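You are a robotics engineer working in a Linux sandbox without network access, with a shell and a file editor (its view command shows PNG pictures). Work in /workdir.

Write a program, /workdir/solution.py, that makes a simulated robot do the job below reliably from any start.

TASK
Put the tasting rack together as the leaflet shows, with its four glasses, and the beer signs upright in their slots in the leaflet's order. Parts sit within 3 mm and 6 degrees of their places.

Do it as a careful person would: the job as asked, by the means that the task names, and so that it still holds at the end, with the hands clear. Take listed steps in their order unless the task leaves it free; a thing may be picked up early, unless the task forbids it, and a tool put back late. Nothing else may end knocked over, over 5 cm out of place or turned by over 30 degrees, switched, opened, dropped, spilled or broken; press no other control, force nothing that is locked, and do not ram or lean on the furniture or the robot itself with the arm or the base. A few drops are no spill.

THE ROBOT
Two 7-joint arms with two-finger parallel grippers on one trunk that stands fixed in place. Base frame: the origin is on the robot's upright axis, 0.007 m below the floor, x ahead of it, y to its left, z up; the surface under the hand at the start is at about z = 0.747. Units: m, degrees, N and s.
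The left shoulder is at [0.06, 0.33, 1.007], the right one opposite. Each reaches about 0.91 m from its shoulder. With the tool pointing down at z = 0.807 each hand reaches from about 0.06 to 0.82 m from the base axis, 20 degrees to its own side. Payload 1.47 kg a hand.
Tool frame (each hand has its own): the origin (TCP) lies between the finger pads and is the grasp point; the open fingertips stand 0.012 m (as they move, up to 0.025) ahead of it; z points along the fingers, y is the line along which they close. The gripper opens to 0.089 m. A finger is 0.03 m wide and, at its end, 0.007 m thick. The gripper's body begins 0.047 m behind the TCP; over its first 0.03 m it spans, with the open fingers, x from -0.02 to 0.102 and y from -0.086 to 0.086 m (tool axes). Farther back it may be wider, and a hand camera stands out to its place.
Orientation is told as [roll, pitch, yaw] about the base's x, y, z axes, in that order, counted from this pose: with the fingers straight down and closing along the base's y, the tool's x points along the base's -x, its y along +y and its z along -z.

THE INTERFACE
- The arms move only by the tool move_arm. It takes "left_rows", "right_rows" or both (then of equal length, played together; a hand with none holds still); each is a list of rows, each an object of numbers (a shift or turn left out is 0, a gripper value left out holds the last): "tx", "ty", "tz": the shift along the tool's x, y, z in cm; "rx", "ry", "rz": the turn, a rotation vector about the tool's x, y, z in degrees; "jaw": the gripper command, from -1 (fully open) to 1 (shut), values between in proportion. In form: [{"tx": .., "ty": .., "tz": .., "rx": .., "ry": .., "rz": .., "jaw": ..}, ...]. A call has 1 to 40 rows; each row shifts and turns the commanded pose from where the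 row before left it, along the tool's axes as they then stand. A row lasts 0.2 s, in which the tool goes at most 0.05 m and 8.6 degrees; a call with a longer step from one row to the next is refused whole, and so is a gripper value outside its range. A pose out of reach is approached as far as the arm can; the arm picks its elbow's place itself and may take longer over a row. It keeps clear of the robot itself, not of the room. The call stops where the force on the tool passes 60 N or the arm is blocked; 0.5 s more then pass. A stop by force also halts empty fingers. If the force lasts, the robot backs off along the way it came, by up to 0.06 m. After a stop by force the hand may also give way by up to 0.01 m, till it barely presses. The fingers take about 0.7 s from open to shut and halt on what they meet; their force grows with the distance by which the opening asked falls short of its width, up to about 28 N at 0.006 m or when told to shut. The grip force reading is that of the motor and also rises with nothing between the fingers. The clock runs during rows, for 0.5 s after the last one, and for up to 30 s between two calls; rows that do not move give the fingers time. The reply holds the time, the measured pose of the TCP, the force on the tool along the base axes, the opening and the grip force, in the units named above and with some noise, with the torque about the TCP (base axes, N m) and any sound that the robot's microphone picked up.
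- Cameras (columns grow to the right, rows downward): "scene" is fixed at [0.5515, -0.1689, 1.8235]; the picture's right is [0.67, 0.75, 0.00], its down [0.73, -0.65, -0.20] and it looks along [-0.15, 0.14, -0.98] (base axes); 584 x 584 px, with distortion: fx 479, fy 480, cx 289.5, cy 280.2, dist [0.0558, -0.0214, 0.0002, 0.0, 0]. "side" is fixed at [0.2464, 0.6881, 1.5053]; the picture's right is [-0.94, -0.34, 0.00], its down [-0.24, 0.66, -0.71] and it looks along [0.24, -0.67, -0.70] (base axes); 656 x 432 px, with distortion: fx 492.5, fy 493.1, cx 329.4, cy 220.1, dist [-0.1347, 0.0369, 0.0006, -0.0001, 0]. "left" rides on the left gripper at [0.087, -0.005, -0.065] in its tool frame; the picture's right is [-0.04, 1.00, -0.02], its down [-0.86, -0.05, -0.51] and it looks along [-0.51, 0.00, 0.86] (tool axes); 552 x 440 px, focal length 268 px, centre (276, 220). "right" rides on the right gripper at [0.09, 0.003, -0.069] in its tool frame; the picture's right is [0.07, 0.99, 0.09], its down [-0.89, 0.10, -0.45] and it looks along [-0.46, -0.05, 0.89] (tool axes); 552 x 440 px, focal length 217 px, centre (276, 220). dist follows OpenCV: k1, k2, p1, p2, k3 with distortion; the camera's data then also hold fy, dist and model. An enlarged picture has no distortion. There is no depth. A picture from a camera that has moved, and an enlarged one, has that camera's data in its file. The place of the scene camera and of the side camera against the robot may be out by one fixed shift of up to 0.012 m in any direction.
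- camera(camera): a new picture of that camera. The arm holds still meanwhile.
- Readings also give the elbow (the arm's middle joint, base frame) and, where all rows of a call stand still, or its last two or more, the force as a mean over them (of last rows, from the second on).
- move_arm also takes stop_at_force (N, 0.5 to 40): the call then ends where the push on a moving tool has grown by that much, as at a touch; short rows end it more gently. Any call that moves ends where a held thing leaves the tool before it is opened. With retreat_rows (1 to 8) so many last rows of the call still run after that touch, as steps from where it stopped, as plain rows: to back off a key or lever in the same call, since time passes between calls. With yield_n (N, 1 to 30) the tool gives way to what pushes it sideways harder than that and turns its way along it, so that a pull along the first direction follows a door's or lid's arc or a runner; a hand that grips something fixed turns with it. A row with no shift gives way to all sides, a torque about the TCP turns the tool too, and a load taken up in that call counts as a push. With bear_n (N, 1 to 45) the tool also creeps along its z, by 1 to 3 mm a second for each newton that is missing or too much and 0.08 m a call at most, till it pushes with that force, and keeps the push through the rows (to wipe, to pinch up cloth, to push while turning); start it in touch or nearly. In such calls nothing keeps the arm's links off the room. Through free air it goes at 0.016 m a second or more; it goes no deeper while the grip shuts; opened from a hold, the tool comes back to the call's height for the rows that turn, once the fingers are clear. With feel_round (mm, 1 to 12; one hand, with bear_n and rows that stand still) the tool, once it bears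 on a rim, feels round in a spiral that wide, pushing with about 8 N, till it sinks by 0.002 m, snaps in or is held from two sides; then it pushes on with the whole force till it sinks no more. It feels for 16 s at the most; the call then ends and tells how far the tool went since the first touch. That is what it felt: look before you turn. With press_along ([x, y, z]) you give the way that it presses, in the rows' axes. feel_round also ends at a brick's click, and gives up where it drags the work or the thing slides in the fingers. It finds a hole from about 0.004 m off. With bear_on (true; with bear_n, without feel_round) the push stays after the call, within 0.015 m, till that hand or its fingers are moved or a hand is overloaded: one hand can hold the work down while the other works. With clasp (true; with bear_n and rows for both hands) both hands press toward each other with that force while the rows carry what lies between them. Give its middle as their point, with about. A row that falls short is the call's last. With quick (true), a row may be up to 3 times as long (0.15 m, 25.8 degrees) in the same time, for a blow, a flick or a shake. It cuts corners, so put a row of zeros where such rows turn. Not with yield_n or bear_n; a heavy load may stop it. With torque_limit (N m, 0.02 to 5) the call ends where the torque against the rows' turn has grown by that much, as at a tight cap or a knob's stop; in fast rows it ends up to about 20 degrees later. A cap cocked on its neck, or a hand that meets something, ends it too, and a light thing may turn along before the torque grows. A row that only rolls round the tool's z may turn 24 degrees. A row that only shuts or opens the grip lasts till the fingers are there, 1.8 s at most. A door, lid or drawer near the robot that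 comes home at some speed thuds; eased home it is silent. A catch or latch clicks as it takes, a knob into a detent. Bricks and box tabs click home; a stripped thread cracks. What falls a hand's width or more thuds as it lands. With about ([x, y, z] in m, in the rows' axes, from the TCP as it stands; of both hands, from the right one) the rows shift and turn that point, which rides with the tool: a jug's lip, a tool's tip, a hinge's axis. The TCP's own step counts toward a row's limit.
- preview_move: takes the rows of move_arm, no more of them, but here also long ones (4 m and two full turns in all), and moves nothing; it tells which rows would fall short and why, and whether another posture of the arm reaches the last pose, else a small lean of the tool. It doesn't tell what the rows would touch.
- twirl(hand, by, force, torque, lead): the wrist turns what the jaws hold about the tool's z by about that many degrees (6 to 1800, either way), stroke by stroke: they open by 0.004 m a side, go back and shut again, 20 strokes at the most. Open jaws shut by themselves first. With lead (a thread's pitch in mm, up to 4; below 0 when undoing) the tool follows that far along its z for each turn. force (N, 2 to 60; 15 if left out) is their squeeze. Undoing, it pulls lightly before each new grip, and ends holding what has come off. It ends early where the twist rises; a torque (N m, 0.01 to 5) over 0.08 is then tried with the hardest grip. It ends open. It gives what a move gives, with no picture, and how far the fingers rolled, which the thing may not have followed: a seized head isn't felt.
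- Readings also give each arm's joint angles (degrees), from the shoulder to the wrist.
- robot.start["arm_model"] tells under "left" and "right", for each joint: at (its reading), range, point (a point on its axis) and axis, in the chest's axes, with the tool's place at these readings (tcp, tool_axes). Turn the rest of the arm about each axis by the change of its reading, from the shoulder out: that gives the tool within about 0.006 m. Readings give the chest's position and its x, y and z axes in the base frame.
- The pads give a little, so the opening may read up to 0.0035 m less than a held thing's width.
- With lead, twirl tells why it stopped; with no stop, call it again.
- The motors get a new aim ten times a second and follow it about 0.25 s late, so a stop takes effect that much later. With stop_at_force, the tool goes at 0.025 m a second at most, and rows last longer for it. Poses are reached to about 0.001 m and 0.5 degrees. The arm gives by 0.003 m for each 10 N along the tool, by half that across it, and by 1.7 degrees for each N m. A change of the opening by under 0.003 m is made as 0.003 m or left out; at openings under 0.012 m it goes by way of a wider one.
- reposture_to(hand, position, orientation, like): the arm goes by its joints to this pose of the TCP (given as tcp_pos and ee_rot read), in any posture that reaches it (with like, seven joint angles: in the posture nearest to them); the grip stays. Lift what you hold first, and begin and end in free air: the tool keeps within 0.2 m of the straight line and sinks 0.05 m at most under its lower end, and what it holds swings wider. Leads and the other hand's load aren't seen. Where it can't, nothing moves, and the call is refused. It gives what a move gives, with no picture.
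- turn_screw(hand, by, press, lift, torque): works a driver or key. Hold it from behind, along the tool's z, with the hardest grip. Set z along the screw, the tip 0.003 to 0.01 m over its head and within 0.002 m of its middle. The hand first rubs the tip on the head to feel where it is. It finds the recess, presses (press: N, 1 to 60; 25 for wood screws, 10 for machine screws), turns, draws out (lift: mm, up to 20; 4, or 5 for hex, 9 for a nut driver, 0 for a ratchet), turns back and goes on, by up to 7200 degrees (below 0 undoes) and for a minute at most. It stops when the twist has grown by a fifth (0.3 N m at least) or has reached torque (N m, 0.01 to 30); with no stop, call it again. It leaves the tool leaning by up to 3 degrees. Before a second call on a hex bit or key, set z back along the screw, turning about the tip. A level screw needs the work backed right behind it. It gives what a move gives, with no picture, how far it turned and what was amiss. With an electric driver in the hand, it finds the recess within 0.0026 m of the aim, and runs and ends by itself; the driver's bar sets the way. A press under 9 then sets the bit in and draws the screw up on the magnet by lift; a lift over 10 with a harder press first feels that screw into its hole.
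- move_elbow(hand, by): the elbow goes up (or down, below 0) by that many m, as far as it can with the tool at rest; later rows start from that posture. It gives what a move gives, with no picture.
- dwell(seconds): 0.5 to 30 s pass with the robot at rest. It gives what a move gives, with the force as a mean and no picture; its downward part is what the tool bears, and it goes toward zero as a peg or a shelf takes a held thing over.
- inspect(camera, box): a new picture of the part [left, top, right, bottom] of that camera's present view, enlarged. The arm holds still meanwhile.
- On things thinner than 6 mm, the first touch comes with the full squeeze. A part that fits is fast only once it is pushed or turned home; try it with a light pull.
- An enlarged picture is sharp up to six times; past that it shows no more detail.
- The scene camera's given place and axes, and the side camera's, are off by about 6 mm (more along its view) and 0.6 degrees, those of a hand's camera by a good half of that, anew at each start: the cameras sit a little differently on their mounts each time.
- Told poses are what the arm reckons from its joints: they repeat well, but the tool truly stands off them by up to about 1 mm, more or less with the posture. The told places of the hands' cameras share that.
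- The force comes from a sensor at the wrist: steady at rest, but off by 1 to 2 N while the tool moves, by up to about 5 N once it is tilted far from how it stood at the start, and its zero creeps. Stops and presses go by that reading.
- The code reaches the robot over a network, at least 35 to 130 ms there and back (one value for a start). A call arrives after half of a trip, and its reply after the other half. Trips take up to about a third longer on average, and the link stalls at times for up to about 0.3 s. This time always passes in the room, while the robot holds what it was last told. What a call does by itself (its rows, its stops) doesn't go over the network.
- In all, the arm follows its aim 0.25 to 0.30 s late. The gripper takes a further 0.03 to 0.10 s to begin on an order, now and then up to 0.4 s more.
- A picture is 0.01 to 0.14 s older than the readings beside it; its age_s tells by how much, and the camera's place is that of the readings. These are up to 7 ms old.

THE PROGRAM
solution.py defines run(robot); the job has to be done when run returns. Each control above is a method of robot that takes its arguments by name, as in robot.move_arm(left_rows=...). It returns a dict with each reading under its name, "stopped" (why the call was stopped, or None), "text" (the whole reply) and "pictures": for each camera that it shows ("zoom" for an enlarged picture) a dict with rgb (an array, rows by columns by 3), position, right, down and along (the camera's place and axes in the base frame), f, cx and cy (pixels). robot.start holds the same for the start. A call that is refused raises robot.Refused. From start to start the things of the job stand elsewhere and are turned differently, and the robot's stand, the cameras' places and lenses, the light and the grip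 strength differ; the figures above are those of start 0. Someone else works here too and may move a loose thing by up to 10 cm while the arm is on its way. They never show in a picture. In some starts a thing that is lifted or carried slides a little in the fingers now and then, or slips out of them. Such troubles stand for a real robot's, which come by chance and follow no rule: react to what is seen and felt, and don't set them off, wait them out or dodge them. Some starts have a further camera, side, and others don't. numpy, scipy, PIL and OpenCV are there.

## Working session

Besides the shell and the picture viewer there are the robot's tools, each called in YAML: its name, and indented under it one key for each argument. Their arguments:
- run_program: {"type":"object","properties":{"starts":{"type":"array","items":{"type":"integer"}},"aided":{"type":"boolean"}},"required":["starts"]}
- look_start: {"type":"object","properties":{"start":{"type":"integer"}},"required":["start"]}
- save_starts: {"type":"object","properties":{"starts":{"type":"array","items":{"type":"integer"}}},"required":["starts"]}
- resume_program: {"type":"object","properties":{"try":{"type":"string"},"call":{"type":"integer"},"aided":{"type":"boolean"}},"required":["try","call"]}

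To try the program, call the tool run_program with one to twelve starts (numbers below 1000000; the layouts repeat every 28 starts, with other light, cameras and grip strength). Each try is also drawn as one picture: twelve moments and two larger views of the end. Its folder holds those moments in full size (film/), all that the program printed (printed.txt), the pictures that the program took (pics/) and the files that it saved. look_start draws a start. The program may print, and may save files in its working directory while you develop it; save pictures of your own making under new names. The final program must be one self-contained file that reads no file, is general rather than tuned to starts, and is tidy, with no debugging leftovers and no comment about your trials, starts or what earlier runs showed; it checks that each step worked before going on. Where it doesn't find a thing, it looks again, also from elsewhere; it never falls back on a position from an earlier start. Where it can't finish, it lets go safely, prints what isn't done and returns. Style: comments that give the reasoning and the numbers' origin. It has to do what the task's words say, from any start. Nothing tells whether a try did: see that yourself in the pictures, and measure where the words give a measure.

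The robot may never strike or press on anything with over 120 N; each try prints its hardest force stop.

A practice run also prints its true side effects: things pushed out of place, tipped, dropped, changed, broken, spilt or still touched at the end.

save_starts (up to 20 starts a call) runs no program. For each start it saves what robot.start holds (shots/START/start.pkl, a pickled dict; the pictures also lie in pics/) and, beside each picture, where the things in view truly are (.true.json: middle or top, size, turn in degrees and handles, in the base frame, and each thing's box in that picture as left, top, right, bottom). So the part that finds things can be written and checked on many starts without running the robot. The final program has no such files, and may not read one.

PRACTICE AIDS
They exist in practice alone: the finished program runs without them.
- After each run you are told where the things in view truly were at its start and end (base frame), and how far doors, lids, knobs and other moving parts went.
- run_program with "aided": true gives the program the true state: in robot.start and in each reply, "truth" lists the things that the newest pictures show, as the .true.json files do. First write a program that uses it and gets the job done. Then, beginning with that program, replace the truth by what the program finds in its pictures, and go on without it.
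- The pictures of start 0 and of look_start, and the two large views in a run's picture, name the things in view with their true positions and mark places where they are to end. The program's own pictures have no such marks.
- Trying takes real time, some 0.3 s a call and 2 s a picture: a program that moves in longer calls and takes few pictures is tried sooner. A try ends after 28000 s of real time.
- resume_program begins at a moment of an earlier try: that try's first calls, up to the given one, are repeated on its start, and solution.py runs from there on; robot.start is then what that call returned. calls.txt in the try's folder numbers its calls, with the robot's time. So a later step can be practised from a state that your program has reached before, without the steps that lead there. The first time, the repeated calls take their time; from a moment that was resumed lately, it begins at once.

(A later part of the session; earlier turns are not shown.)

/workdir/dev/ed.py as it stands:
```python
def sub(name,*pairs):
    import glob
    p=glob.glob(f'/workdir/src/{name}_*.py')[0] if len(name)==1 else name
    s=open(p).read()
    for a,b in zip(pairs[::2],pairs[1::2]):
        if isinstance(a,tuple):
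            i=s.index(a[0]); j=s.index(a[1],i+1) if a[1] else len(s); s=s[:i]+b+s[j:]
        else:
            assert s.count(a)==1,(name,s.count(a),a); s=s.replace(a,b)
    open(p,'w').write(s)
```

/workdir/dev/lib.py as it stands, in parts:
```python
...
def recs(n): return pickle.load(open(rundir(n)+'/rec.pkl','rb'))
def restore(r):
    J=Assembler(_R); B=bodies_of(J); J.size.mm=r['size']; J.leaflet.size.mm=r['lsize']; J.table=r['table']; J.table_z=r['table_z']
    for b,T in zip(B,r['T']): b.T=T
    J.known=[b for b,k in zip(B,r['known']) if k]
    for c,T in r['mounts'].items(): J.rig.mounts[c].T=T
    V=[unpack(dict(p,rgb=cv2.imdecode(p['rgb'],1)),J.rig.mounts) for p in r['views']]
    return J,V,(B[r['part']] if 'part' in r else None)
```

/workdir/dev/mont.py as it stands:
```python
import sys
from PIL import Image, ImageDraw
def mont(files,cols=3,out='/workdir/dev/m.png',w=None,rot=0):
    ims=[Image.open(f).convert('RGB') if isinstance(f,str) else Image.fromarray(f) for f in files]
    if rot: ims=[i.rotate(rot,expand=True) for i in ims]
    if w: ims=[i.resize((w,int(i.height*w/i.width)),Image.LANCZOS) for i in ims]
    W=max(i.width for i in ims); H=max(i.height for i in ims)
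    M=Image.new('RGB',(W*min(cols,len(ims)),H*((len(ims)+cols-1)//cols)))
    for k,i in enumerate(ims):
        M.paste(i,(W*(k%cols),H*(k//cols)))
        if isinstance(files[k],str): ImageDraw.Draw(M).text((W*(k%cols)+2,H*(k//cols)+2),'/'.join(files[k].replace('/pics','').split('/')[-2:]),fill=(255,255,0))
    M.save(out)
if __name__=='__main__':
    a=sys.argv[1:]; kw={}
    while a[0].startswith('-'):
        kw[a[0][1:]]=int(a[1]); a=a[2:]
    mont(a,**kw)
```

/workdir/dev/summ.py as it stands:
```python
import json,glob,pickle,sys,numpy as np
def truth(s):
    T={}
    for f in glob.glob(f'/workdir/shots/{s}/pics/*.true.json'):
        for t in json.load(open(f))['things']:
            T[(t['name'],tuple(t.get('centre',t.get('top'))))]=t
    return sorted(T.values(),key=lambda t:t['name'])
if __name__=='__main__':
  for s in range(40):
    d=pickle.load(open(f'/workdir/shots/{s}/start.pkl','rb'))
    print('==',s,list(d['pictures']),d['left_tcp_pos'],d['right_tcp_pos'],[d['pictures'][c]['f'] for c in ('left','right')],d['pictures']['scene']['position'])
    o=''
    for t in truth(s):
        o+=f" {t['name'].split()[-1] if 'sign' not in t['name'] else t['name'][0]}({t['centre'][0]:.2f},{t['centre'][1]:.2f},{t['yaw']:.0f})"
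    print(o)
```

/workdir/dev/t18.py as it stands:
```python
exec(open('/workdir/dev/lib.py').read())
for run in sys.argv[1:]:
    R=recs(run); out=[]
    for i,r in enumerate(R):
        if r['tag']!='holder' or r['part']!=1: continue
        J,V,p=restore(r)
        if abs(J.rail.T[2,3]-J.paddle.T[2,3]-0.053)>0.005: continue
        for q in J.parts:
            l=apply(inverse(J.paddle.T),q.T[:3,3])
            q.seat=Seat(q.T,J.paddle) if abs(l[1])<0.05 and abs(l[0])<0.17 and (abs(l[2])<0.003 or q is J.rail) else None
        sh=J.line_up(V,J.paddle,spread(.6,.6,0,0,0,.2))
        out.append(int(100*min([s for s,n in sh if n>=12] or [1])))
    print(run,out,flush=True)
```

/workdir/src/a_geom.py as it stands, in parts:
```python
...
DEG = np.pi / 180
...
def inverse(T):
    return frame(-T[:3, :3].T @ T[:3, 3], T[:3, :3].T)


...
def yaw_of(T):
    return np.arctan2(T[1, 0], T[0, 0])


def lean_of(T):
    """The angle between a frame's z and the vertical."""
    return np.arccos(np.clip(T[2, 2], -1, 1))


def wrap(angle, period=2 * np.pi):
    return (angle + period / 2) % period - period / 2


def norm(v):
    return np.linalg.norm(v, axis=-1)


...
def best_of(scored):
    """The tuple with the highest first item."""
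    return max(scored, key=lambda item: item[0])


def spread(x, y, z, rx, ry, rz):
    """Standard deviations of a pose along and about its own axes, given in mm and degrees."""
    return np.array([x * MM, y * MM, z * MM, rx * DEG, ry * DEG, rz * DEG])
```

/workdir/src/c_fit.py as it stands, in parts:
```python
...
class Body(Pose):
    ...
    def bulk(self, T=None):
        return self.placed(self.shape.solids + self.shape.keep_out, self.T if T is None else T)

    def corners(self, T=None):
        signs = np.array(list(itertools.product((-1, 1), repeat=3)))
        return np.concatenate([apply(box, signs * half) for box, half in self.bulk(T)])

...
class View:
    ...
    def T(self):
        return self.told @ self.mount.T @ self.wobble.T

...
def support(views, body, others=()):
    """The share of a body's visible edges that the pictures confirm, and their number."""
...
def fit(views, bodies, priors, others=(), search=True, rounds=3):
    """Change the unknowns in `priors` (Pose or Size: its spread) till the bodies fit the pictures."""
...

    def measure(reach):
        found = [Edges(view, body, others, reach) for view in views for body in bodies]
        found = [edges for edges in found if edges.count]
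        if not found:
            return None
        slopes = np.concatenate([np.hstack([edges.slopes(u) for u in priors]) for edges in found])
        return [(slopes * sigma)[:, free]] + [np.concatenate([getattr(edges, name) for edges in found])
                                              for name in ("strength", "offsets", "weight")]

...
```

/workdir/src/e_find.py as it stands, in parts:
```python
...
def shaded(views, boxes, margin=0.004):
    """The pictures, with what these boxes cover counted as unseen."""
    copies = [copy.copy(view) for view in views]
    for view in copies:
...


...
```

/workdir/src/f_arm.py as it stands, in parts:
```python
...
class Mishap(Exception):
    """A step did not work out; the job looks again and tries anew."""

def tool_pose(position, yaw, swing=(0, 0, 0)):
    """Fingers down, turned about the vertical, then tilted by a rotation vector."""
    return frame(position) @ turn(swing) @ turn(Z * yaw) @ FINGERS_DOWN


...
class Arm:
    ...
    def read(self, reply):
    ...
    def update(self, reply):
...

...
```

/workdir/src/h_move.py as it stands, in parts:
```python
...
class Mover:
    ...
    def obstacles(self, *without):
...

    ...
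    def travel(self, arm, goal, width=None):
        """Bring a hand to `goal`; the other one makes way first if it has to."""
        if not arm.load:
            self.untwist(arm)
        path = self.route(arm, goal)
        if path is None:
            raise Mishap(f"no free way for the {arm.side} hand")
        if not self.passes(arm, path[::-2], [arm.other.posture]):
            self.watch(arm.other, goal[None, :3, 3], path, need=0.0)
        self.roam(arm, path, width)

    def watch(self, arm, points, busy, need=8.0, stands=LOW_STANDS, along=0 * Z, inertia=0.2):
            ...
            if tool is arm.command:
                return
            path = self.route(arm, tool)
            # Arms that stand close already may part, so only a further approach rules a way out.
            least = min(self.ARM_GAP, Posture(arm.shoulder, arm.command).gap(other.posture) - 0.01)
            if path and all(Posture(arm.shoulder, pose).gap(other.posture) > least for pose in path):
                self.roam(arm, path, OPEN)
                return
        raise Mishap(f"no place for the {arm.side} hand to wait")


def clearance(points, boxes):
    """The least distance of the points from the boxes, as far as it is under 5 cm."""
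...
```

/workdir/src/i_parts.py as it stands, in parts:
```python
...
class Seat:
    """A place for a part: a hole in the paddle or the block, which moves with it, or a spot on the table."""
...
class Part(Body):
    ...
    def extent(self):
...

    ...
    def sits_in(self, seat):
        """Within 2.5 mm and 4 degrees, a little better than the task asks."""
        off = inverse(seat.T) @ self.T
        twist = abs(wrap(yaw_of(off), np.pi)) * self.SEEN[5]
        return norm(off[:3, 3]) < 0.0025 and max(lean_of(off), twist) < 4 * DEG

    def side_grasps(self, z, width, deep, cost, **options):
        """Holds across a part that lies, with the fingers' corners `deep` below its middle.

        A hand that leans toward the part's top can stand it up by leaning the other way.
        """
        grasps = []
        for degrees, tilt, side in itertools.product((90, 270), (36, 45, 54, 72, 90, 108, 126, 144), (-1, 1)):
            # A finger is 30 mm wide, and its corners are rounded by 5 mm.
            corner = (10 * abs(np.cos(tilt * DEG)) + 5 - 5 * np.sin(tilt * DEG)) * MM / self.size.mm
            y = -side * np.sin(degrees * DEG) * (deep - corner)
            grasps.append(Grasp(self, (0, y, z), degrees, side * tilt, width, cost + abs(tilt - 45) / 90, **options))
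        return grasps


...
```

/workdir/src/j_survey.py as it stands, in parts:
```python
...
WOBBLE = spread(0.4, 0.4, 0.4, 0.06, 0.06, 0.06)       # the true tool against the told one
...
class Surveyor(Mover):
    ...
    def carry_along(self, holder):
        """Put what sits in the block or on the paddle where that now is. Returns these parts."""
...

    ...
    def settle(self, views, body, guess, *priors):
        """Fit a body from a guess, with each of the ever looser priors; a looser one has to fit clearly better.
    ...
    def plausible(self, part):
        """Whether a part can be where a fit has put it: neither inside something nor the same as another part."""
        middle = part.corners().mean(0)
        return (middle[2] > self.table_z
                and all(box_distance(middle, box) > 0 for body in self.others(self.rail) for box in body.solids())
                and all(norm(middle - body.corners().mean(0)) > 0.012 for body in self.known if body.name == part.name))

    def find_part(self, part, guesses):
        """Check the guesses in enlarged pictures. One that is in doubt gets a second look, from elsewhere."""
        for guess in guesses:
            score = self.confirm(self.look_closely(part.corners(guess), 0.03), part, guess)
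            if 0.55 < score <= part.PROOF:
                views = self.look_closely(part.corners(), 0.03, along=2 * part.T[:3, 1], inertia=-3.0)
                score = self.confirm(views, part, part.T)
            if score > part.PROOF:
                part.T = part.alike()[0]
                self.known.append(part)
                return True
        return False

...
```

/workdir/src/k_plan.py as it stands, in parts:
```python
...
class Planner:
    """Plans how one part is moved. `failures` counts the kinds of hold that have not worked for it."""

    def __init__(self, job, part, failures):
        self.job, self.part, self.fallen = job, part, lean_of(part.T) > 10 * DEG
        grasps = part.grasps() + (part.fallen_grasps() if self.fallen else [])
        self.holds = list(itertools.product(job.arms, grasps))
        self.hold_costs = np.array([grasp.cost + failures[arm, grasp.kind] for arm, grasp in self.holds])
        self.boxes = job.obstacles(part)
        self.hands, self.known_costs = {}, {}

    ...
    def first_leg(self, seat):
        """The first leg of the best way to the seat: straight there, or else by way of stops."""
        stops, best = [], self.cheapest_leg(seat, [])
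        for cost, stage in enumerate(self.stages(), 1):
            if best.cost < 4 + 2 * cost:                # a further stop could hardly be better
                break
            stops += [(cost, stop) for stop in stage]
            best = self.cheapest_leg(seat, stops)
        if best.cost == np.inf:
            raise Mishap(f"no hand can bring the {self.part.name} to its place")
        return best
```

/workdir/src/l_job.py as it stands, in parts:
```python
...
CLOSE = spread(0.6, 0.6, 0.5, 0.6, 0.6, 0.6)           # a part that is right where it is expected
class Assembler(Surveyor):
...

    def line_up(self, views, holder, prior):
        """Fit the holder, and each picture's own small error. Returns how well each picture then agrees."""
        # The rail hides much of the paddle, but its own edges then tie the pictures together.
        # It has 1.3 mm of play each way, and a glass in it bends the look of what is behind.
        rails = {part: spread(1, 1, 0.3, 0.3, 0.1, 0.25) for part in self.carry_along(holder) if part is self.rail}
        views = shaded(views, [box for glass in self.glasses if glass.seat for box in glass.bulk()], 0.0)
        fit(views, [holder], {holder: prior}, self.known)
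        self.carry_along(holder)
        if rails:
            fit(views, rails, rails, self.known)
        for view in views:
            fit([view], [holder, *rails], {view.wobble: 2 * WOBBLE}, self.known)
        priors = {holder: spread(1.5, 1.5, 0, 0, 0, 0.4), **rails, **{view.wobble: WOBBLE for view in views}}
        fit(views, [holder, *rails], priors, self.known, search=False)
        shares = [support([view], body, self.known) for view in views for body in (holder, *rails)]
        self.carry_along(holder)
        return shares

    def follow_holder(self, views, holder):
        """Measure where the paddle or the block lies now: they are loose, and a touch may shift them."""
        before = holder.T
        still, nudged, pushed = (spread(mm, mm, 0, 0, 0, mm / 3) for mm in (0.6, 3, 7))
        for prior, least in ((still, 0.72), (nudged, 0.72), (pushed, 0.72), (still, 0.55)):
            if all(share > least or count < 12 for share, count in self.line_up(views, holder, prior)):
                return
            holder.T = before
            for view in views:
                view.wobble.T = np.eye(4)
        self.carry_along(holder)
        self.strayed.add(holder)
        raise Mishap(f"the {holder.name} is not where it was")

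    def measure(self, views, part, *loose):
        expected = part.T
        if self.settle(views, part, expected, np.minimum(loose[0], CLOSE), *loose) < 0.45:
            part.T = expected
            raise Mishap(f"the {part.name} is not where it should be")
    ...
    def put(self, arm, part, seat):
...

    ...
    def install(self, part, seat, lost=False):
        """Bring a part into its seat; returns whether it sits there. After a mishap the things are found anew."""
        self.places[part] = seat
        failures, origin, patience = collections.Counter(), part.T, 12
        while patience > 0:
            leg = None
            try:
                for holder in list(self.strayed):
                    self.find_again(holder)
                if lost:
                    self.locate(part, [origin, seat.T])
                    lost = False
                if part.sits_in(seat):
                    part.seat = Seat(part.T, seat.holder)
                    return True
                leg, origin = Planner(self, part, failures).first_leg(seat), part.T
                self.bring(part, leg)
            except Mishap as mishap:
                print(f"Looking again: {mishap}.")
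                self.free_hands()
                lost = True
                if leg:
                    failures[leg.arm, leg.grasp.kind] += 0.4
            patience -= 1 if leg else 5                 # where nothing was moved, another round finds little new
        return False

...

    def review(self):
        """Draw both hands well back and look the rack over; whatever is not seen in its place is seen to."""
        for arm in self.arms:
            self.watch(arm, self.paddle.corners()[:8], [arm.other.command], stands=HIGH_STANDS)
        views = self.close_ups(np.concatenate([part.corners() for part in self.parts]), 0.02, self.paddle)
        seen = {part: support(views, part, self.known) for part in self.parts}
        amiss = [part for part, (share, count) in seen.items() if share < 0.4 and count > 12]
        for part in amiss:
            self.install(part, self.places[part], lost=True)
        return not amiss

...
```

View /workdir/dev/m.png

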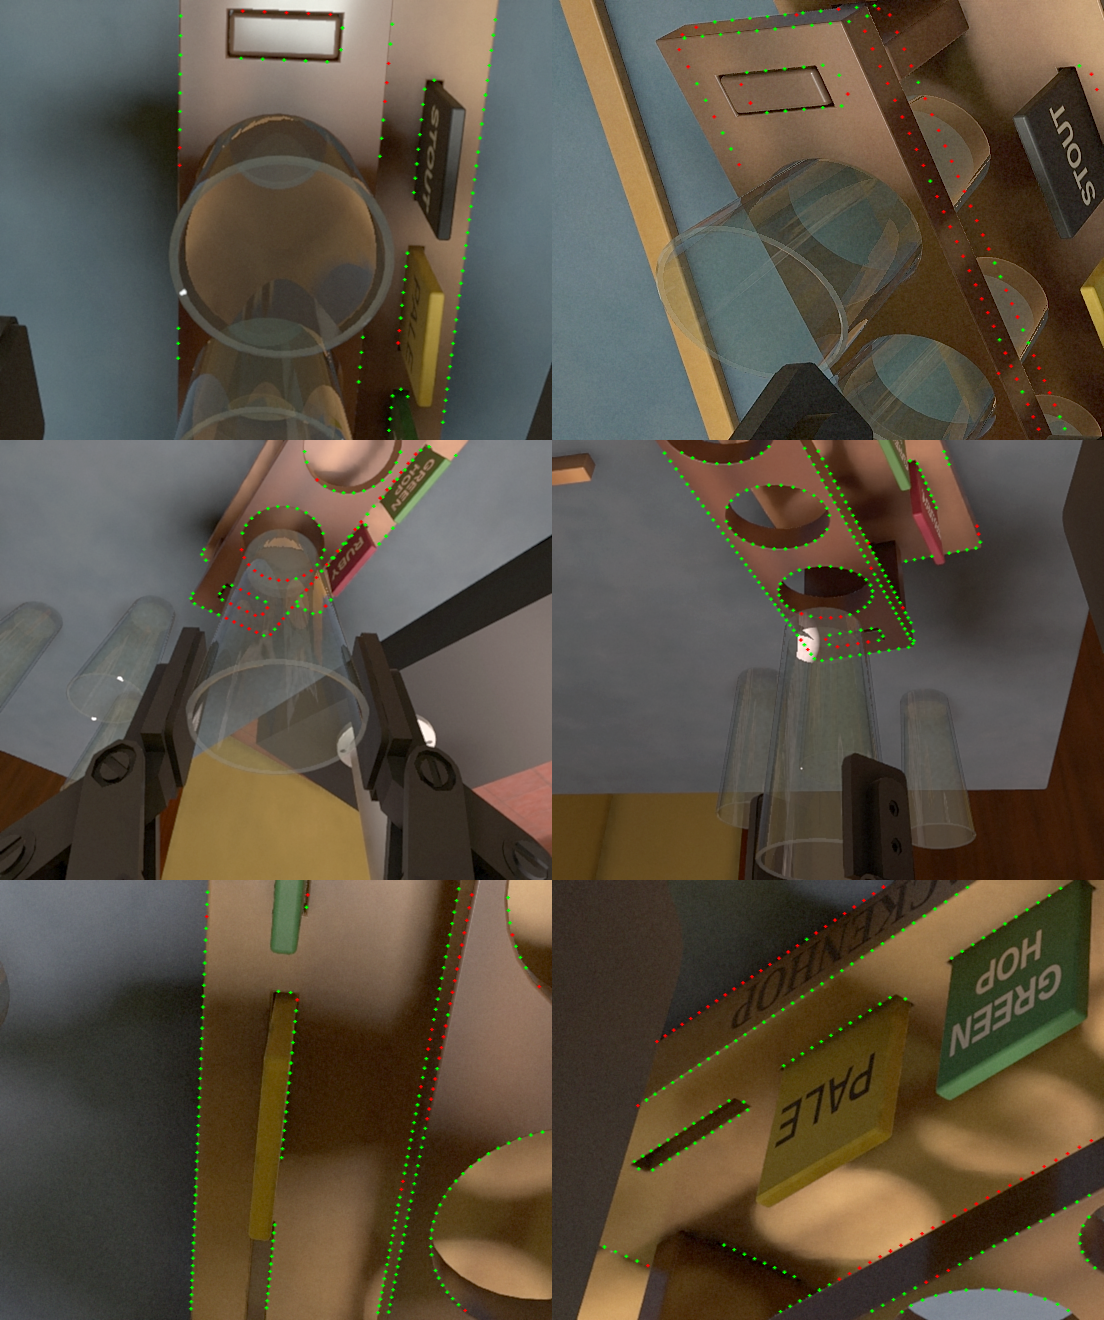

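```bash
cd /workdir && grep -h "gauged" runs/020*/log.txt runs/017_start19/log.txt; python3 - <<'E'
exec(open('dev/ed.py').read())
sub('l',('    def line_up','    def measure'),'''    def line_up(self, views, holder, prior):
        """Fit the holder, and each picture's own small error. Returns how well the worst picture then agrees."""
        # The rail hides much of the paddle, but its own edges then tie the pictures together.
        # It has 1.3 mm of play each way.
        rails = {part: spread(1, 1, 0.3, 0.3, 0.1, 0.25) for part in self.carry_along(holder) if part is self.rail}
        views = shaded(views, [box for glass in self.glasses for box in glass.bulk()], -0.004)   # glass bends the view
        for view in views:
            view.wobble.T = np.eye(4)
        fit(views, [holder], {holder: prior}, self.known)
        self.carry_along(holder)
        for view in views:
            fit([view], [holder, *rails], {view.wobble: 3 * WOBBLE}, self.known)
        priors = {holder: spread(1.5, 1.5, 0, 0, 0, 0.4), **rails, **{view.wobble: WOBBLE for view in views}}
        fit(views, [holder, *rails], priors, self.known, search=False)
        shares = [support([view], body, self.known) for view in views for body in (holder, *rails)]
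        self.carry_along(holder)
        return min((share for share, count in shares if count >= 12), default=1.0)

    def follow_holder(self, views, holder):
        """Measure where the paddle or the block lies now: they are loose, and a touch may shift them."""
        def agreement(mm):
            holder.T = before
            return self.line_up(views, holder, spread(mm, mm, 0, 0, 0, mm / 3))

        before, results = holder.T, []
        for mm in (0.6, 3, 7):
            results.append((agreement(mm) - 0.01 * mm, mm))   # a larger shift has to fit clearly better
            if results[-1][0] > 0.7:
                return
        if agreement(best_of(results)[1]) < 0.5:
            holder.T = before
            self.carry_along(holder)
            self.strayed.add(holder)
            raise Mishap(f"the {holder.name} is not where it was")

''')
sub('i',('''        """Within 2.5 mm''','    def side_grasps'),'''        """Whether it is down in that hole. The hole then keeps it in place better than a picture can tell."""
        off = inverse(seat.T) @ self.T
        twist = abs(wrap(yaw_of(off), np.pi)) * self.SEEN[5]
        return abs(off[2, 3]) < 0.0022 and norm(off[:2, 3]) < 0.0035 and max(lean_of(off), twist) < 4 * DEG

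''')
sub('dev/t18.py','min([s for s,n in sh if n>=12] or [1])','sh')
E
python3 dev/t18.py 20_19 20_0 17_3 17_6 17_7 17_8 > /tmp/a.txt & python3 dev/t18.py 17_13 17_18 17_24 17_25 17_26 17_27 > /tmp/b.txt; wait; cat /tmp/a.txt /tmp/b.txt; grep -A14 "^ 45[5-7] " runs/020_start0/log.txt | grep -vE "^ +[0-9]+ +[0-9]+ +(l|r|repost) " | cut -c1-170 | tail -12;  grep -h "SITS sign" runs/0*/log.txt | tr -d '[]' | awk '{v=$8<0?-$8:$8; if(v>2.5) print}'
```

```text
  23    44 gauged True 11 size 0.9979 z 0.7466 wob [0.2 0.2 0.3 0.  0.  0. ]
  24    47 gauged True 11 size 0.9898 z 0.7396 wob [0.2 0.2 0.3 0.  0.  0. ]
  21    38 gauged True 11 size 0.9821 z 0.7331 wob [0.7 0.5 0.6 0.1 0.1 0.1]
  26    48 gauged True 10 size 0.9505 z 0.7338 wob [0.2 0.2 0.3 0.  0.  0. ]
  21    38 gauged True 11 size 0.9816 z 0.7332 wob [0.8 0.6 0.5 0.1 0.1 0. ]
20_19 [78, 70, 83, 86, 75, 73, 88, 90, 88, 79, 71, 86, 72, 85, 85, 93, 72, 86, 88, 89, 84]
20_0 [91, 82, 79, 68, 71, 75, 63, 79, 79, 92, 89, 81, 75, 88, 66, 83, 86, 87, 91, 77, 84]
17_3 [79, 77, 80, 65, 78, 75, 74, 74, 85, 71, 80, 95, 89, 91, 84, 92, 83, 88]
17_6 [86, 85, 91, 96, 88, 94, 87, 94, 91, 90, 91, 93, 80, 94, 76, 88, 85, 90]
17_7 [88, 81, 74, 74, 89, 92, 82, 87, 89, 72, 90, 68, 72, 84, 74, 59, 69, 82]
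17_8 [84, 91, 87, 87, 81, 90, 72, 84, 79, 86, 92, 95, 79, 82, 89, 89, 83, 87, 88]
17_13 [91, 89, 80, 79, 88, 84, 78, 78, 74, 90, 96, 90, 76, 93, 89, 74, 98, 89]
17_18 [81, 76, 85, 83, 78, 66, 79, 91, 88, 84, 83, 96, 75, 81, 81, 90, 78, 90]
17_24 [93, 83, 82, 81, 89, 85, 89, 91, 87, 95, 94, 97, 92, 93, 94, 92, 90, 89]
17_25 [94, 88, 75, 93, 89, 90, 82, 71, 94, 75, 91, 79, 92, 83, 91, 92, 70, 69, 86, 87, 89]
17_26 [95, 86, 84, 92, 81, 93, 87, 90, 89, 83, 94, 82, 87, 79, 93, 87, 89, 90]
17_27 [79, 93, 87, 95, 89, 89, 89, 79, 90, 83, 86, 72, 73, 88, 76, 69, 89, 84]
 459   927   paddle#120 [-0.3 -0.1  0. ] [('l', '0.95/67'), ('r', '0.89/91')] [array([-0. , -0. ,  0.2]), array([-0.2,  0.1,  0.4])]
 461   927    guess#121 0.95 [0.447 0.026 0.765] [0.   0.13 0.99] lr [-0.3  0.6 -1.1]
 461   927 FOUND sign [0.447 0.026 0.765] [0.  0.1 1. ] [-0.3  0.6 -1.1]
 461   927 PLAN sign 4.47 right w47 (90, -24, 0) [-0. -9. 35.] from [0.447 0.026 0.765] to [0.448 0.026 0.765] paddle 
 464   940   measure#122 sign [-0.   0.5 -0.  -0.2  0.   0.1] [('r', '0.97/40')] [ 0.2  0.5 -1.1]
 471   950   paddle#123 [ 0.4 -0.8 -0.1] [('r', '0.89/140'), ('l', '0.97/59')] [array([-0. ,  0.2, -0.2]), array([-0.1, -0.1,  0.1])]
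 471   950   measure#124 sign [ 0.3 -0.8  0.2 -0.   0.3 -0.3] [('r', '0.91/49'), ('l', '1.00/48')] [-0.3 -0.   0.1]
```

```bash
cd /workdir && python3 - <<'E'
exec(open('dev/ed.py').read())
sub('j',('        middle = part.corners().mean(0)\n        return (middle[2]','    def find_part'),'''        middle, extent = part.corners().mean(0), part.extent()
        core = middle + np.outer((-0.2, 0, 0.2), part.T[:3, 2]) * extent[2]
        return (middle[2] > self.table_z
                and clearance(core, self.obstacles(self.rail, self.rest)) > max(extent.min() / 2 - 0.01, 0)
                and all(norm(middle - body.corners().mean(0)) > 0.012 for body in self.known if body.name == part.name))

''')
sub('f','''def tool_pose''','''class Impasse(Mishap):
    """No safe motion was found, so the same plan need not be tried again."""


def tool_pose''')
sub('h','raise Mishap(f"no free way','raise Impasse(f"no free way','raise Mishap(f"no place for','raise Impasse(f"no place for')
sub('k','grasp.cost + failures[arm, grasp.kind] for arm, grasp in self.holds])','''grasp.cost + failures[arm] + failures[arm, grasp.kind]
                                    for arm, grasp in self.holds])''',
'`failures` counts the kinds of hold that have not worked for it.','`failures` weighs against the arms and holds that have not worked for it.',
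'raise Mishap(f"no hand','raise Impasse(f"no hand')
sub('l','''                    failures[leg.arm, leg.grasp.kind] += 0.4
''','''                    blame = 4.0 if isinstance(mishap, Impasse) else 0.3
                    failures.update({(leg.arm, leg.grasp.kind): blame, leg.arm: blame / 3})
''',
('        seen = {part: support','        for part in amiss'),'''        amiss = [part for part in self.parts if not self.seems_in_place(views, part)]
''',
'    def review(self):','''    def seems_in_place(self, views, part):
        """A knock can leave a sign leaning by 7 degrees in its slot. What is out of sight was checked when put."""
        if support(views, part, self.known)[1] < 12:
            return True
        expected = part.T
        confirmed = self.settle(views, part, expected, CLOSE, spread(1, 1, 1, 4, 1, 1)) > 0.4
        confirmed &= part.sits_in(self.places[part])
        part.T = expected
        return confirmed

    def review(self):''')
E
cat > /tmp/t.py <<'E'
exec(open('/workdir/dev/lib.py').read())
for run in ('20_19','20_0','17_3','17_6','17_7','17_8','17_13','17_18','17_24','17_25'):
    R=[r for r in recs(run) if r['tag']=='holder']; r=R[-1] if run!='20_0' else recs(run)[120]
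    J,V,p=restore(r)
    for q in J.parts: q.seat=J.places[q]=Seat(q.T,J.paddle)
    J.follow_holder(V,J.paddle)
    print(run,[int(J.seems_in_place(V,q)) for q in J.parts],[int(100*J.settle(V,q,q.T,CLOSE)) for q in J.parts])
E
python3 /tmp/t.py
```

```text
20_19 [1, 1, 1, 1, 1, 1, 1, 1, 1, 1, 1] [48, 57, 83, 45, 62, 75, 65, 75, 75, 84, 74]
20_0 [1, 1, 1, 1, 1, 1, 1, 1, 1, 1, 1] [46, 52, 79, 77, 71, 47, 78, 76, 83, 80, 78]
17_3 [1, 1, 1, 1, 1, 1, 1, 1, 1, 1, 1] [44, 58, 81, 75, 74, 81, 74, 78, 82, 78, 82]
17_6 [1, 0, 1, 1, 1, 1, 1, 1, 1, 1, 1] [67, 35, 86, 71, 81, 81, 75, 84, 80, 85, 89]
17_7 [1, 1, 1, 1, 1, 1, 1, 1, 1, 1, 1] [21, 66, 81, 77, 77, 65, 68, 69, 66, 67, 68]
17_8 [1, 1, 1, 1, 1, 1, 1, 1, 1, 1, 1] [65, 56, 86, 77, 77, 77, 76, 82, 84, 86, 83]
17_13 [1, 1, 1, 1, 1, 1, 1, 1, 1, 1, 1] [56, 76, 87, 78, 73, 77, 77, 87, 80, 81, 74]
17_18 [1, 1, 1, 1, 1, 1, 1, 1, 1, 1, 1] [68, 68, 84, 75, 64, 81, 63, 85, 82, 85, 84]
17_24 [1, 1, 1, 1, 1, 1, 1, 1, 1, 1, 1] [68, 56, 84, 77, 71, 78, 73, 77, 79, 78, 74]
17_25 [1, 1, 1, 1, 1, 1, 1, 1, 1, 1, 1] [27, 75, 84, 80, 78, 76, 70, 82, 85, 86, 80]
```

```bash
cd /workdir && ls src dev && wc -l src/*.py && cat dev/build.sh && cat src/l_job.py
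```

```text
dev:
balls.py
base.py
build.sh
d.sh
dbg.py
dims.py
drop.py
ed.py
ik.py
l.sh
leaflets.pkl
lib.py
m.png
m2.png
mont.py
rect.py
s.py
summ.py
t1.py
t10.py
t11.py
t12.py
t13.py
t14.py
t15.py
t16.py
t17.py
t18.py
t2.py
t3.py
t4.py
t5.py
t6.py
t7.py
t8.py
t9.py
top.py
v.py
x1.py
x2.py
x3.py

src:
a_geom.py
b_shapes.py
c_fit.py
d_body.py
e_find.py
f_arm.py
g_rig.py
h_move.py
i_parts.py
j_survey.py
k_plan.py
l_job.py
    94 src/a_geom.py
   203 src/b_shapes.py
   306 src/c_fit.py
   112 src/d_body.py
   359 src/e_find.py
   166 src/f_arm.py
    50 src/g_rig.py
   180 src/h_move.py
   212 src/i_parts.py
   392 src/j_survey.py
   115 src/k_plan.py
   289 src/l_job.py
  2478 total
#!/bin/bash
# usage: dev/build.sh [extra files appended]
cd /workdir; cat src/[a-z]_*.py "$@" > solution.py; python3 -m py_compile solution.py && wc -l solution.py


# ---------------------------------------------------------------------------
# The job
# ---------------------------------------------------------------------------

# A hole has 1.3 mm of play, so after two misses the aim is varied in such steps (mm): mostly along
# the pads, where the hand's own camera judges worst.
NUDGES = ((0, 0), (0, 0), (1.3, 0), (-1.3, 0), (0, 1), (0, -1), (2.5, 0), (-2.5, 0))
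CLOSE = spread(0.6, 0.6, 0.5, 0.6, 0.6, 0.6)           # a part that is right where it is expected


class Assembler(Surveyor):
    def __init__(self, robot):
        super().__init__(robot)
        self.strayed = set()                            # the paddle or the block, once it was missed
        self.places = {}                                # where each part belongs

    # -- measuring ----------------------------------------------------------

    def close_ups(self, points, margin, holder):
        """Pictures of the points from the hands, nearest first, each lined up on the holder if there is one."""
        def distance(arm):
            return norm(self.rig.sight(arm.side).T[:3, 3] - points.mean(0))

        # A camera's aim is good to about 0.15 degrees: too little from afar, unless it can be lined up.
        views = [self.rig.close_up(arm.side, points, margin) for arm in sorted(self.arms, key=distance)
                 if in_sight(self.rig.sight(arm.side), points) > 0.2 and distance(arm) < (0.8 if holder else 0.42)]
        if holder:
            self.follow_holder(views, holder)
        return views

    def line_up(self, views, holder, prior):
        """Fit the holder, and each picture's own small error. Returns how well the worst picture then agrees."""
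        # The rail hides much of the paddle, but its own edges then tie the pictures together.
        # It has 1.3 mm of play each way.
        rails = {part: spread(1, 1, 0.3, 0.3, 0.1, 0.25) for part in self.carry_along(holder) if part is self.rail}
        views = shaded(views, [box for glass in self.glasses for box in glass.bulk()], -0.004)   # glass bends the view
        for view in views:
            view.wobble.T = np.eye(4)
        fit(views, [holder], {holder: prior}, self.known)
        self.carry_along(holder)
        for view in views:
            fit([view], [holder, *rails], {view.wobble: 3 * WOBBLE}, self.known)
        priors = {holder: spread(1.5, 1.5, 0, 0, 0, 0.4), **rails, **{view.wobble: WOBBLE for view in views}}
        fit(views, [holder, *rails], priors, self.known, search=False)
        shares = [support([view], body, self.known) for view in views for body in (holder, *rails)]
        self.carry_along(holder)
        return min((share for share, count in shares if count >= 12), default=1.0)

    def follow_holder(self, views, holder):
        """Measure where the paddle or the block lies now: they are loose, and a touch may shift them."""
        def agreement(mm):
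            holder.T = before
            return self.line_up(views, holder, spread(mm, mm, 0, 0, 0, mm / 3))

        before, results = holder.T, []
        for mm in (0.6, 3, 7):
            results.append((agreement(mm) - 0.01 * mm, mm))   # a larger shift has to fit clearly better
            if results[-1][0] > 0.7:
                return
        if agreement(best_of(results)[1]) < 0.5:
            holder.T = before
            self.carry_along(holder)
            self.strayed.add(holder)
            raise Mishap(f"the {holder.name} is not where it was")

    def measure(self, views, part, *loose):
        expected = part.T
        if self.settle(views, part, expected, np.minimum(loose[0], CLOSE), *loose) < 0.45:
            part.T = expected
            raise Mishap(f"the {part.name} is not where it should be")

    # -- handling -----------------------------------------------------------

    def over(self, tool, part):
        """The pose above a hold, in the plane of the pads, at which the hand can open fully."""
        way = unit(Z - tool[2, 1] * tool[:3, 1])
        points, boxes = skin(hand_boxes(tool, OPEN) + finger_boxes(tool, OPEN / 2)), self.obstacles(part)
        heights = np.arange(0.045, 0.12, 0.012)
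        return frame(way * next((h for h in heights if clearance(points + h * way, boxes) > 0.004), heights[-1])) @ tool

    def pick(self, arm, part, grasp):
        self.travel(arm, self.over(part.T @ grasp.T, part), OPEN)
        views = self.close_ups(part.corners(), 0.04, part.seat and part.seat.holder)
        self.measure(views, part, part.doubt())
        goal = part.T @ grasp.T
        above = self.over(goal, part)
        self.go(arm, straight(arm.command, above, 0.005) + [above] * 3, grasp.width + 2 * grasp.room)
        if grasp.low and abs(part.T[2, 1]) > 0.99:
            # A flat part is only a few mm thick, so the surface is felt for. The tips advance as they close.
            touched = arm.follow(straight(above, shift(z=-0.007) @ goal, 0.003), stop_at_force=3)
            advance = (fingertip(grasp.width) - fingertip(arm.width)) * -goal[2, 2]
            blocked = arm.tool[2, 3] > goal[2, 3] + 0.002
            self.go(arm, [shift(z=advance + 0.0006) @ arm.tool if touched else goal])
        else:
            blocked = arm.follow(straight(above, goal, 0.004), stop_at_force=6) and arm.tool[2, 3] > goal[2, 3] + 0.003
        if blocked:
            raise Mishap(f"the fingers met something on their way to the {part.name}")
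        self.go(arm, [arm.command] * 3, 0.0)
        if not -0.005 < arm.width - grasp.width < 0.005 or arm.width < 0.0012:
            raise Mishap(f"the fingers closed to {arm.width / MM:.0f} mm on the {part.name}")
        arm.load, arm.in_hand, part.seat = part, inverse(arm.tool) @ part.T, None
        goal = arm.command
        if arm.follow(straight(goal, shift(z=part.DEPTH * self.size.mm / 2 + 0.014) @ goal, 0.005), stop_at_force=20):
            arm.follow(straight(arm.command, goal, 0.003) if arm.load else [], stop_at_force=20)
            arm.load = None
            raise Mishap(f"the {part.name} did not come up")

    def aim(self, arm, part, seat):
        """Measure the held part against its hole, and bring it over that. Returns the tool's pose at the seat."""
        for _ in range(3):
            views = self.close_ups(np.r_[part.corners(), part.corners(seat.T)], 0.025, seat.holder)
            # Between the pads it can only slide in their plane and swing about the closing line.
            closing = np.abs(arm.in_hand[1, :3])
            slid = spread(*(4 - 3.4 * closing), *(0.8 + 5 * closing))
            self.measure(views, part, slid, 2.5 * slid)
            arm.in_hand = inverse(arm.tool) @ part.T
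            home = seat.T @ inverse(arm.in_hand)
            if norm(home[:2, 3] - arm.tool[:2, 3]) < 0.004 and norm(six_of(inverse(home) @ arm.tool)[3:]) < 3 * DEG:
                break
            hover = part.hovering(home)
            self.go(arm, straight(arm.command, hover, 0.004) + [hover])
        return home

    def insert(self, arm, part, seat):
        """Lower the part into its hole. It needs no push, so at any touch it is lifted and aimed anew."""
        self.travel(arm, shift(z=0.01) @ part.hovering(seat.T) @ inverse(arm.in_hand))   # it may slide down on the way
        # The hand's own camera looks along its pads, so a view across them adds the most.
        self.watch(arm.other, part.with_hole(seat), [arm.command], along=arm.command[:3, 1], inertia=1.5)
        for along, across in NUDGES:
            home = self.aim(arm, part, seat)
            home = frame((along * np.cross(home[:3, 1], Z) + across * home[:3, 1]) * MM) @ home
            hover = part.hovering(home)
            self.go(arm, straight(arm.command, hover, 0.004) + [hover])
            arm.follow(straight(hover, shift(z=-0.0015) @ home, 0.002), stop_at_force=5)
            if not arm.load:
                raise Mishap(f"the {part.name} slipped out of the fingers")
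            if part.T[2, 3] - seat.T[2, 3] < 0.002:
                return
            self.go(arm, straight(arm.command, hover, 0.005))
        raise Mishap(f"the {part.name} does not go in")

    def lower(self, arm, distance):
        """Lower the hand till what it holds touches."""
        arm.follow(straight(arm.command, shift(z=-distance) @ arm.command, 0.003), stop_at_force=3)

    def put(self, arm, part, seat):
        if seat.holder:
            self.insert(arm, part, seat)
        else:
            self.travel(arm, shift(z=0.025) @ seat.T @ inverse(arm.in_hand))
            self.lower(arm, 0.032)
        self.let_go(arm, part)

    def let_go(self, arm, part):
        """Open a little, as neighbours may stand close, rise, and open fully."""
        arm.load = None
        self.go(arm, [arm.command] * 3, arm.width + 2 * LET_GO + 0.002)
        self.go(arm, straight(arm.command, shift(z=0.01) @ self.over(arm.command, part), 0.01))
        self.go(arm, [arm.command] * 3, OPEN)

    def inspect(self, part, seat):
        self.measure(self.close_ups(part.corners(), 0.025, seat.holder), part, spread(1.5, 1.5, 2, 2, 2, 2))
        if seat.holder and part.sits_in(seat):
            part.seat = Seat(part.T, seat.holder)

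    def bring(self, part, leg):
        _, arm, grasp, part.T, seat = leg
        origin = part.seat or Seat(part.T)
        take, arrival = self.over(part.T @ grasp.T, part), part.hovering(seat.T) @ grasp.T
        busy = arm.sweep(arm.command, take) + arm.sweep(take, arrival)
        self.watch(arm.other, part.with_hole(seat), busy, along=arrival[:3, 1])
        self.pick(arm, part, grasp)
        try:
            self.put(arm, part, seat)
        finally:
            # A part that could not be fitted goes back: into its slot, or else just onto that place.
            for back in (origin, Seat(origin.T)):
                with contextlib.suppress(Mishap):
                    if arm.load:
                        self.put(arm, part, back)
        self.inspect(part, seat)

    def free_hands(self):
        """Set down whatever is still held, and get the fingers out from among the things."""
        for arm in self.arms:
            part = arm.load
            if part:
                self.lower(arm, part.corners()[:, 2].min() - self.table_z + 0.01)
            if arm.width < OPEN - 0.003:
                with contextlib.suppress(Mishap):
                    self.let_go(arm, part)

    def install(self, part, seat, lost=False):
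        """Bring a part into its seat; returns whether it sits there. After a mishap the things are found anew."""
        self.places[part] = seat
        failures, origin, patience = collections.Counter(), part.T, 12
        while patience > 0:
            leg = None
            try:
                for holder in list(self.strayed):
                    self.find_again(holder)
                if lost:
                    self.locate(part, [origin, seat.T])
                    lost = False
                if part.sits_in(seat):
                    part.seat = Seat(part.T, seat.holder)
                    return True
                leg, origin = Planner(self, part, failures).first_leg(seat), part.T
                self.bring(part, leg)
            except Mishap as mishap:
                print(f"Looking again: {mishap}.")
                self.free_hands()
                lost = True
                if leg:
                    blame = 4.0 if isinstance(mishap, Impasse) else 0.3
                    failures.update({(leg.arm, leg.grasp.kind): blame, leg.arm: blame / 3})
            patience -= 1 if leg else 5                 # where nothing was moved, another round finds little new
        return False

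    def install_all(self, places):
        """One of the leaflet's steps. A part that can't be got at is tried again when the others are out of its way."""
        for part, seat in [place for place in places if not self.install(*place)]:
            if not self.install(part, seat, lost=True):
                raise Mishap(f"the {part.name} could not be fitted")

    def find_again(self, holder):
        views = [self.look_round(at_height(holder.T[:2, 3], self.table_z)), self.rig.picture("scene")]
        self.search(holder.name, lambda newest: self.find_holder(newest, holder), views)
        self.strayed.remove(holder)

    # -- the leaflet's steps ------------------------------------------------

    def assemble(self):
        """Uprights, rail, signs, glasses. Far places come first, so that near ones can serve as stops."""
        paddle = self.paddle

        def far_first(places):
            return sorted(places, key=lambda place: -norm(place[1].T[:3, 3] - self.block.T[:3, 3]))

        mortises = [Seat(paddle.at(x, RACK_Y, 0, 90), paddle) for x in (-MORTISE_X, MORTISE_X)]
        self.install_all(far_first(zip(self.uprights, mortises)))
        first, second = (upright.at(z=UPRIGHT[2] + RAIL[2])[:3, 3] for upright in self.uprights)
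        across, on_rest = flat((first + second) / 2, np.arctan2(*(second - first)[1::-1])), self.rail.T[:3, 3]
        self.install_all([(self.rail, Seat(across, paddle))])
        self.map_rest([self.look_round(on_rest), self.rig.picture("scene")], on_rest)   # all of it shows now
        self.install_all(far_first(zip(self.signs, [Seat(paddle.at(x, SLOT_Y), paddle) for x in STATIONS])))
        holes = [flat([*self.rail.at(x)[:2, 3], paddle.T[2, 3]], yaw_of(self.rail.T)) for x in STATIONS]
        self.install_all(zip(self.glasses, [Seat(hole, paddle) for hole in holes]))

    def seems_in_place(self, views, part):
        """A knock can leave a sign leaning by 7 degrees in its slot. What is out of sight was checked when put."""
        if support(views, part, self.known)[1] < 12:
            return True
        expected = part.T
        confirmed = self.settle(views, part, expected, CLOSE, spread(1, 1, 1, 4, 1, 1)) > 0.4
        confirmed &= part.sits_in(self.places[part])
        part.T = expected
        return confirmed

    def review(self):
        """Draw both hands well back and look the rack over; whatever is not seen in its place is seen to."""
        for arm in self.arms:
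            self.watch(arm, self.paddle.corners()[:8], [arm.other.command], stands=HIGH_STANDS)
        views = self.close_ups(np.concatenate([part.corners() for part in self.parts]), 0.02, self.paddle)
        amiss = [part for part in self.parts if not self.seems_in_place(views, part)]
        for part in amiss:
            self.install(part, self.places[part], lost=True)
        return not amiss

    def unfinished(self):
        return [part.name for part in self.parts
                if not (part.seat and part in self.places and part.sits_in(self.places[part]))]


def run(robot):
    job = Assembler(robot)
    try:
        job.survey()
        job.assemble()
        if not job.review():
            job.review()
    except (Mishap, robot.Refused) as mishap:
        print(f"Giving up: {mishap}.")
    finally:
        job.free_hands()
    missing = job.unfinished()
    print(f"Not in place: {', '.join(missing)}." if missing else "The rack is complete.")
```

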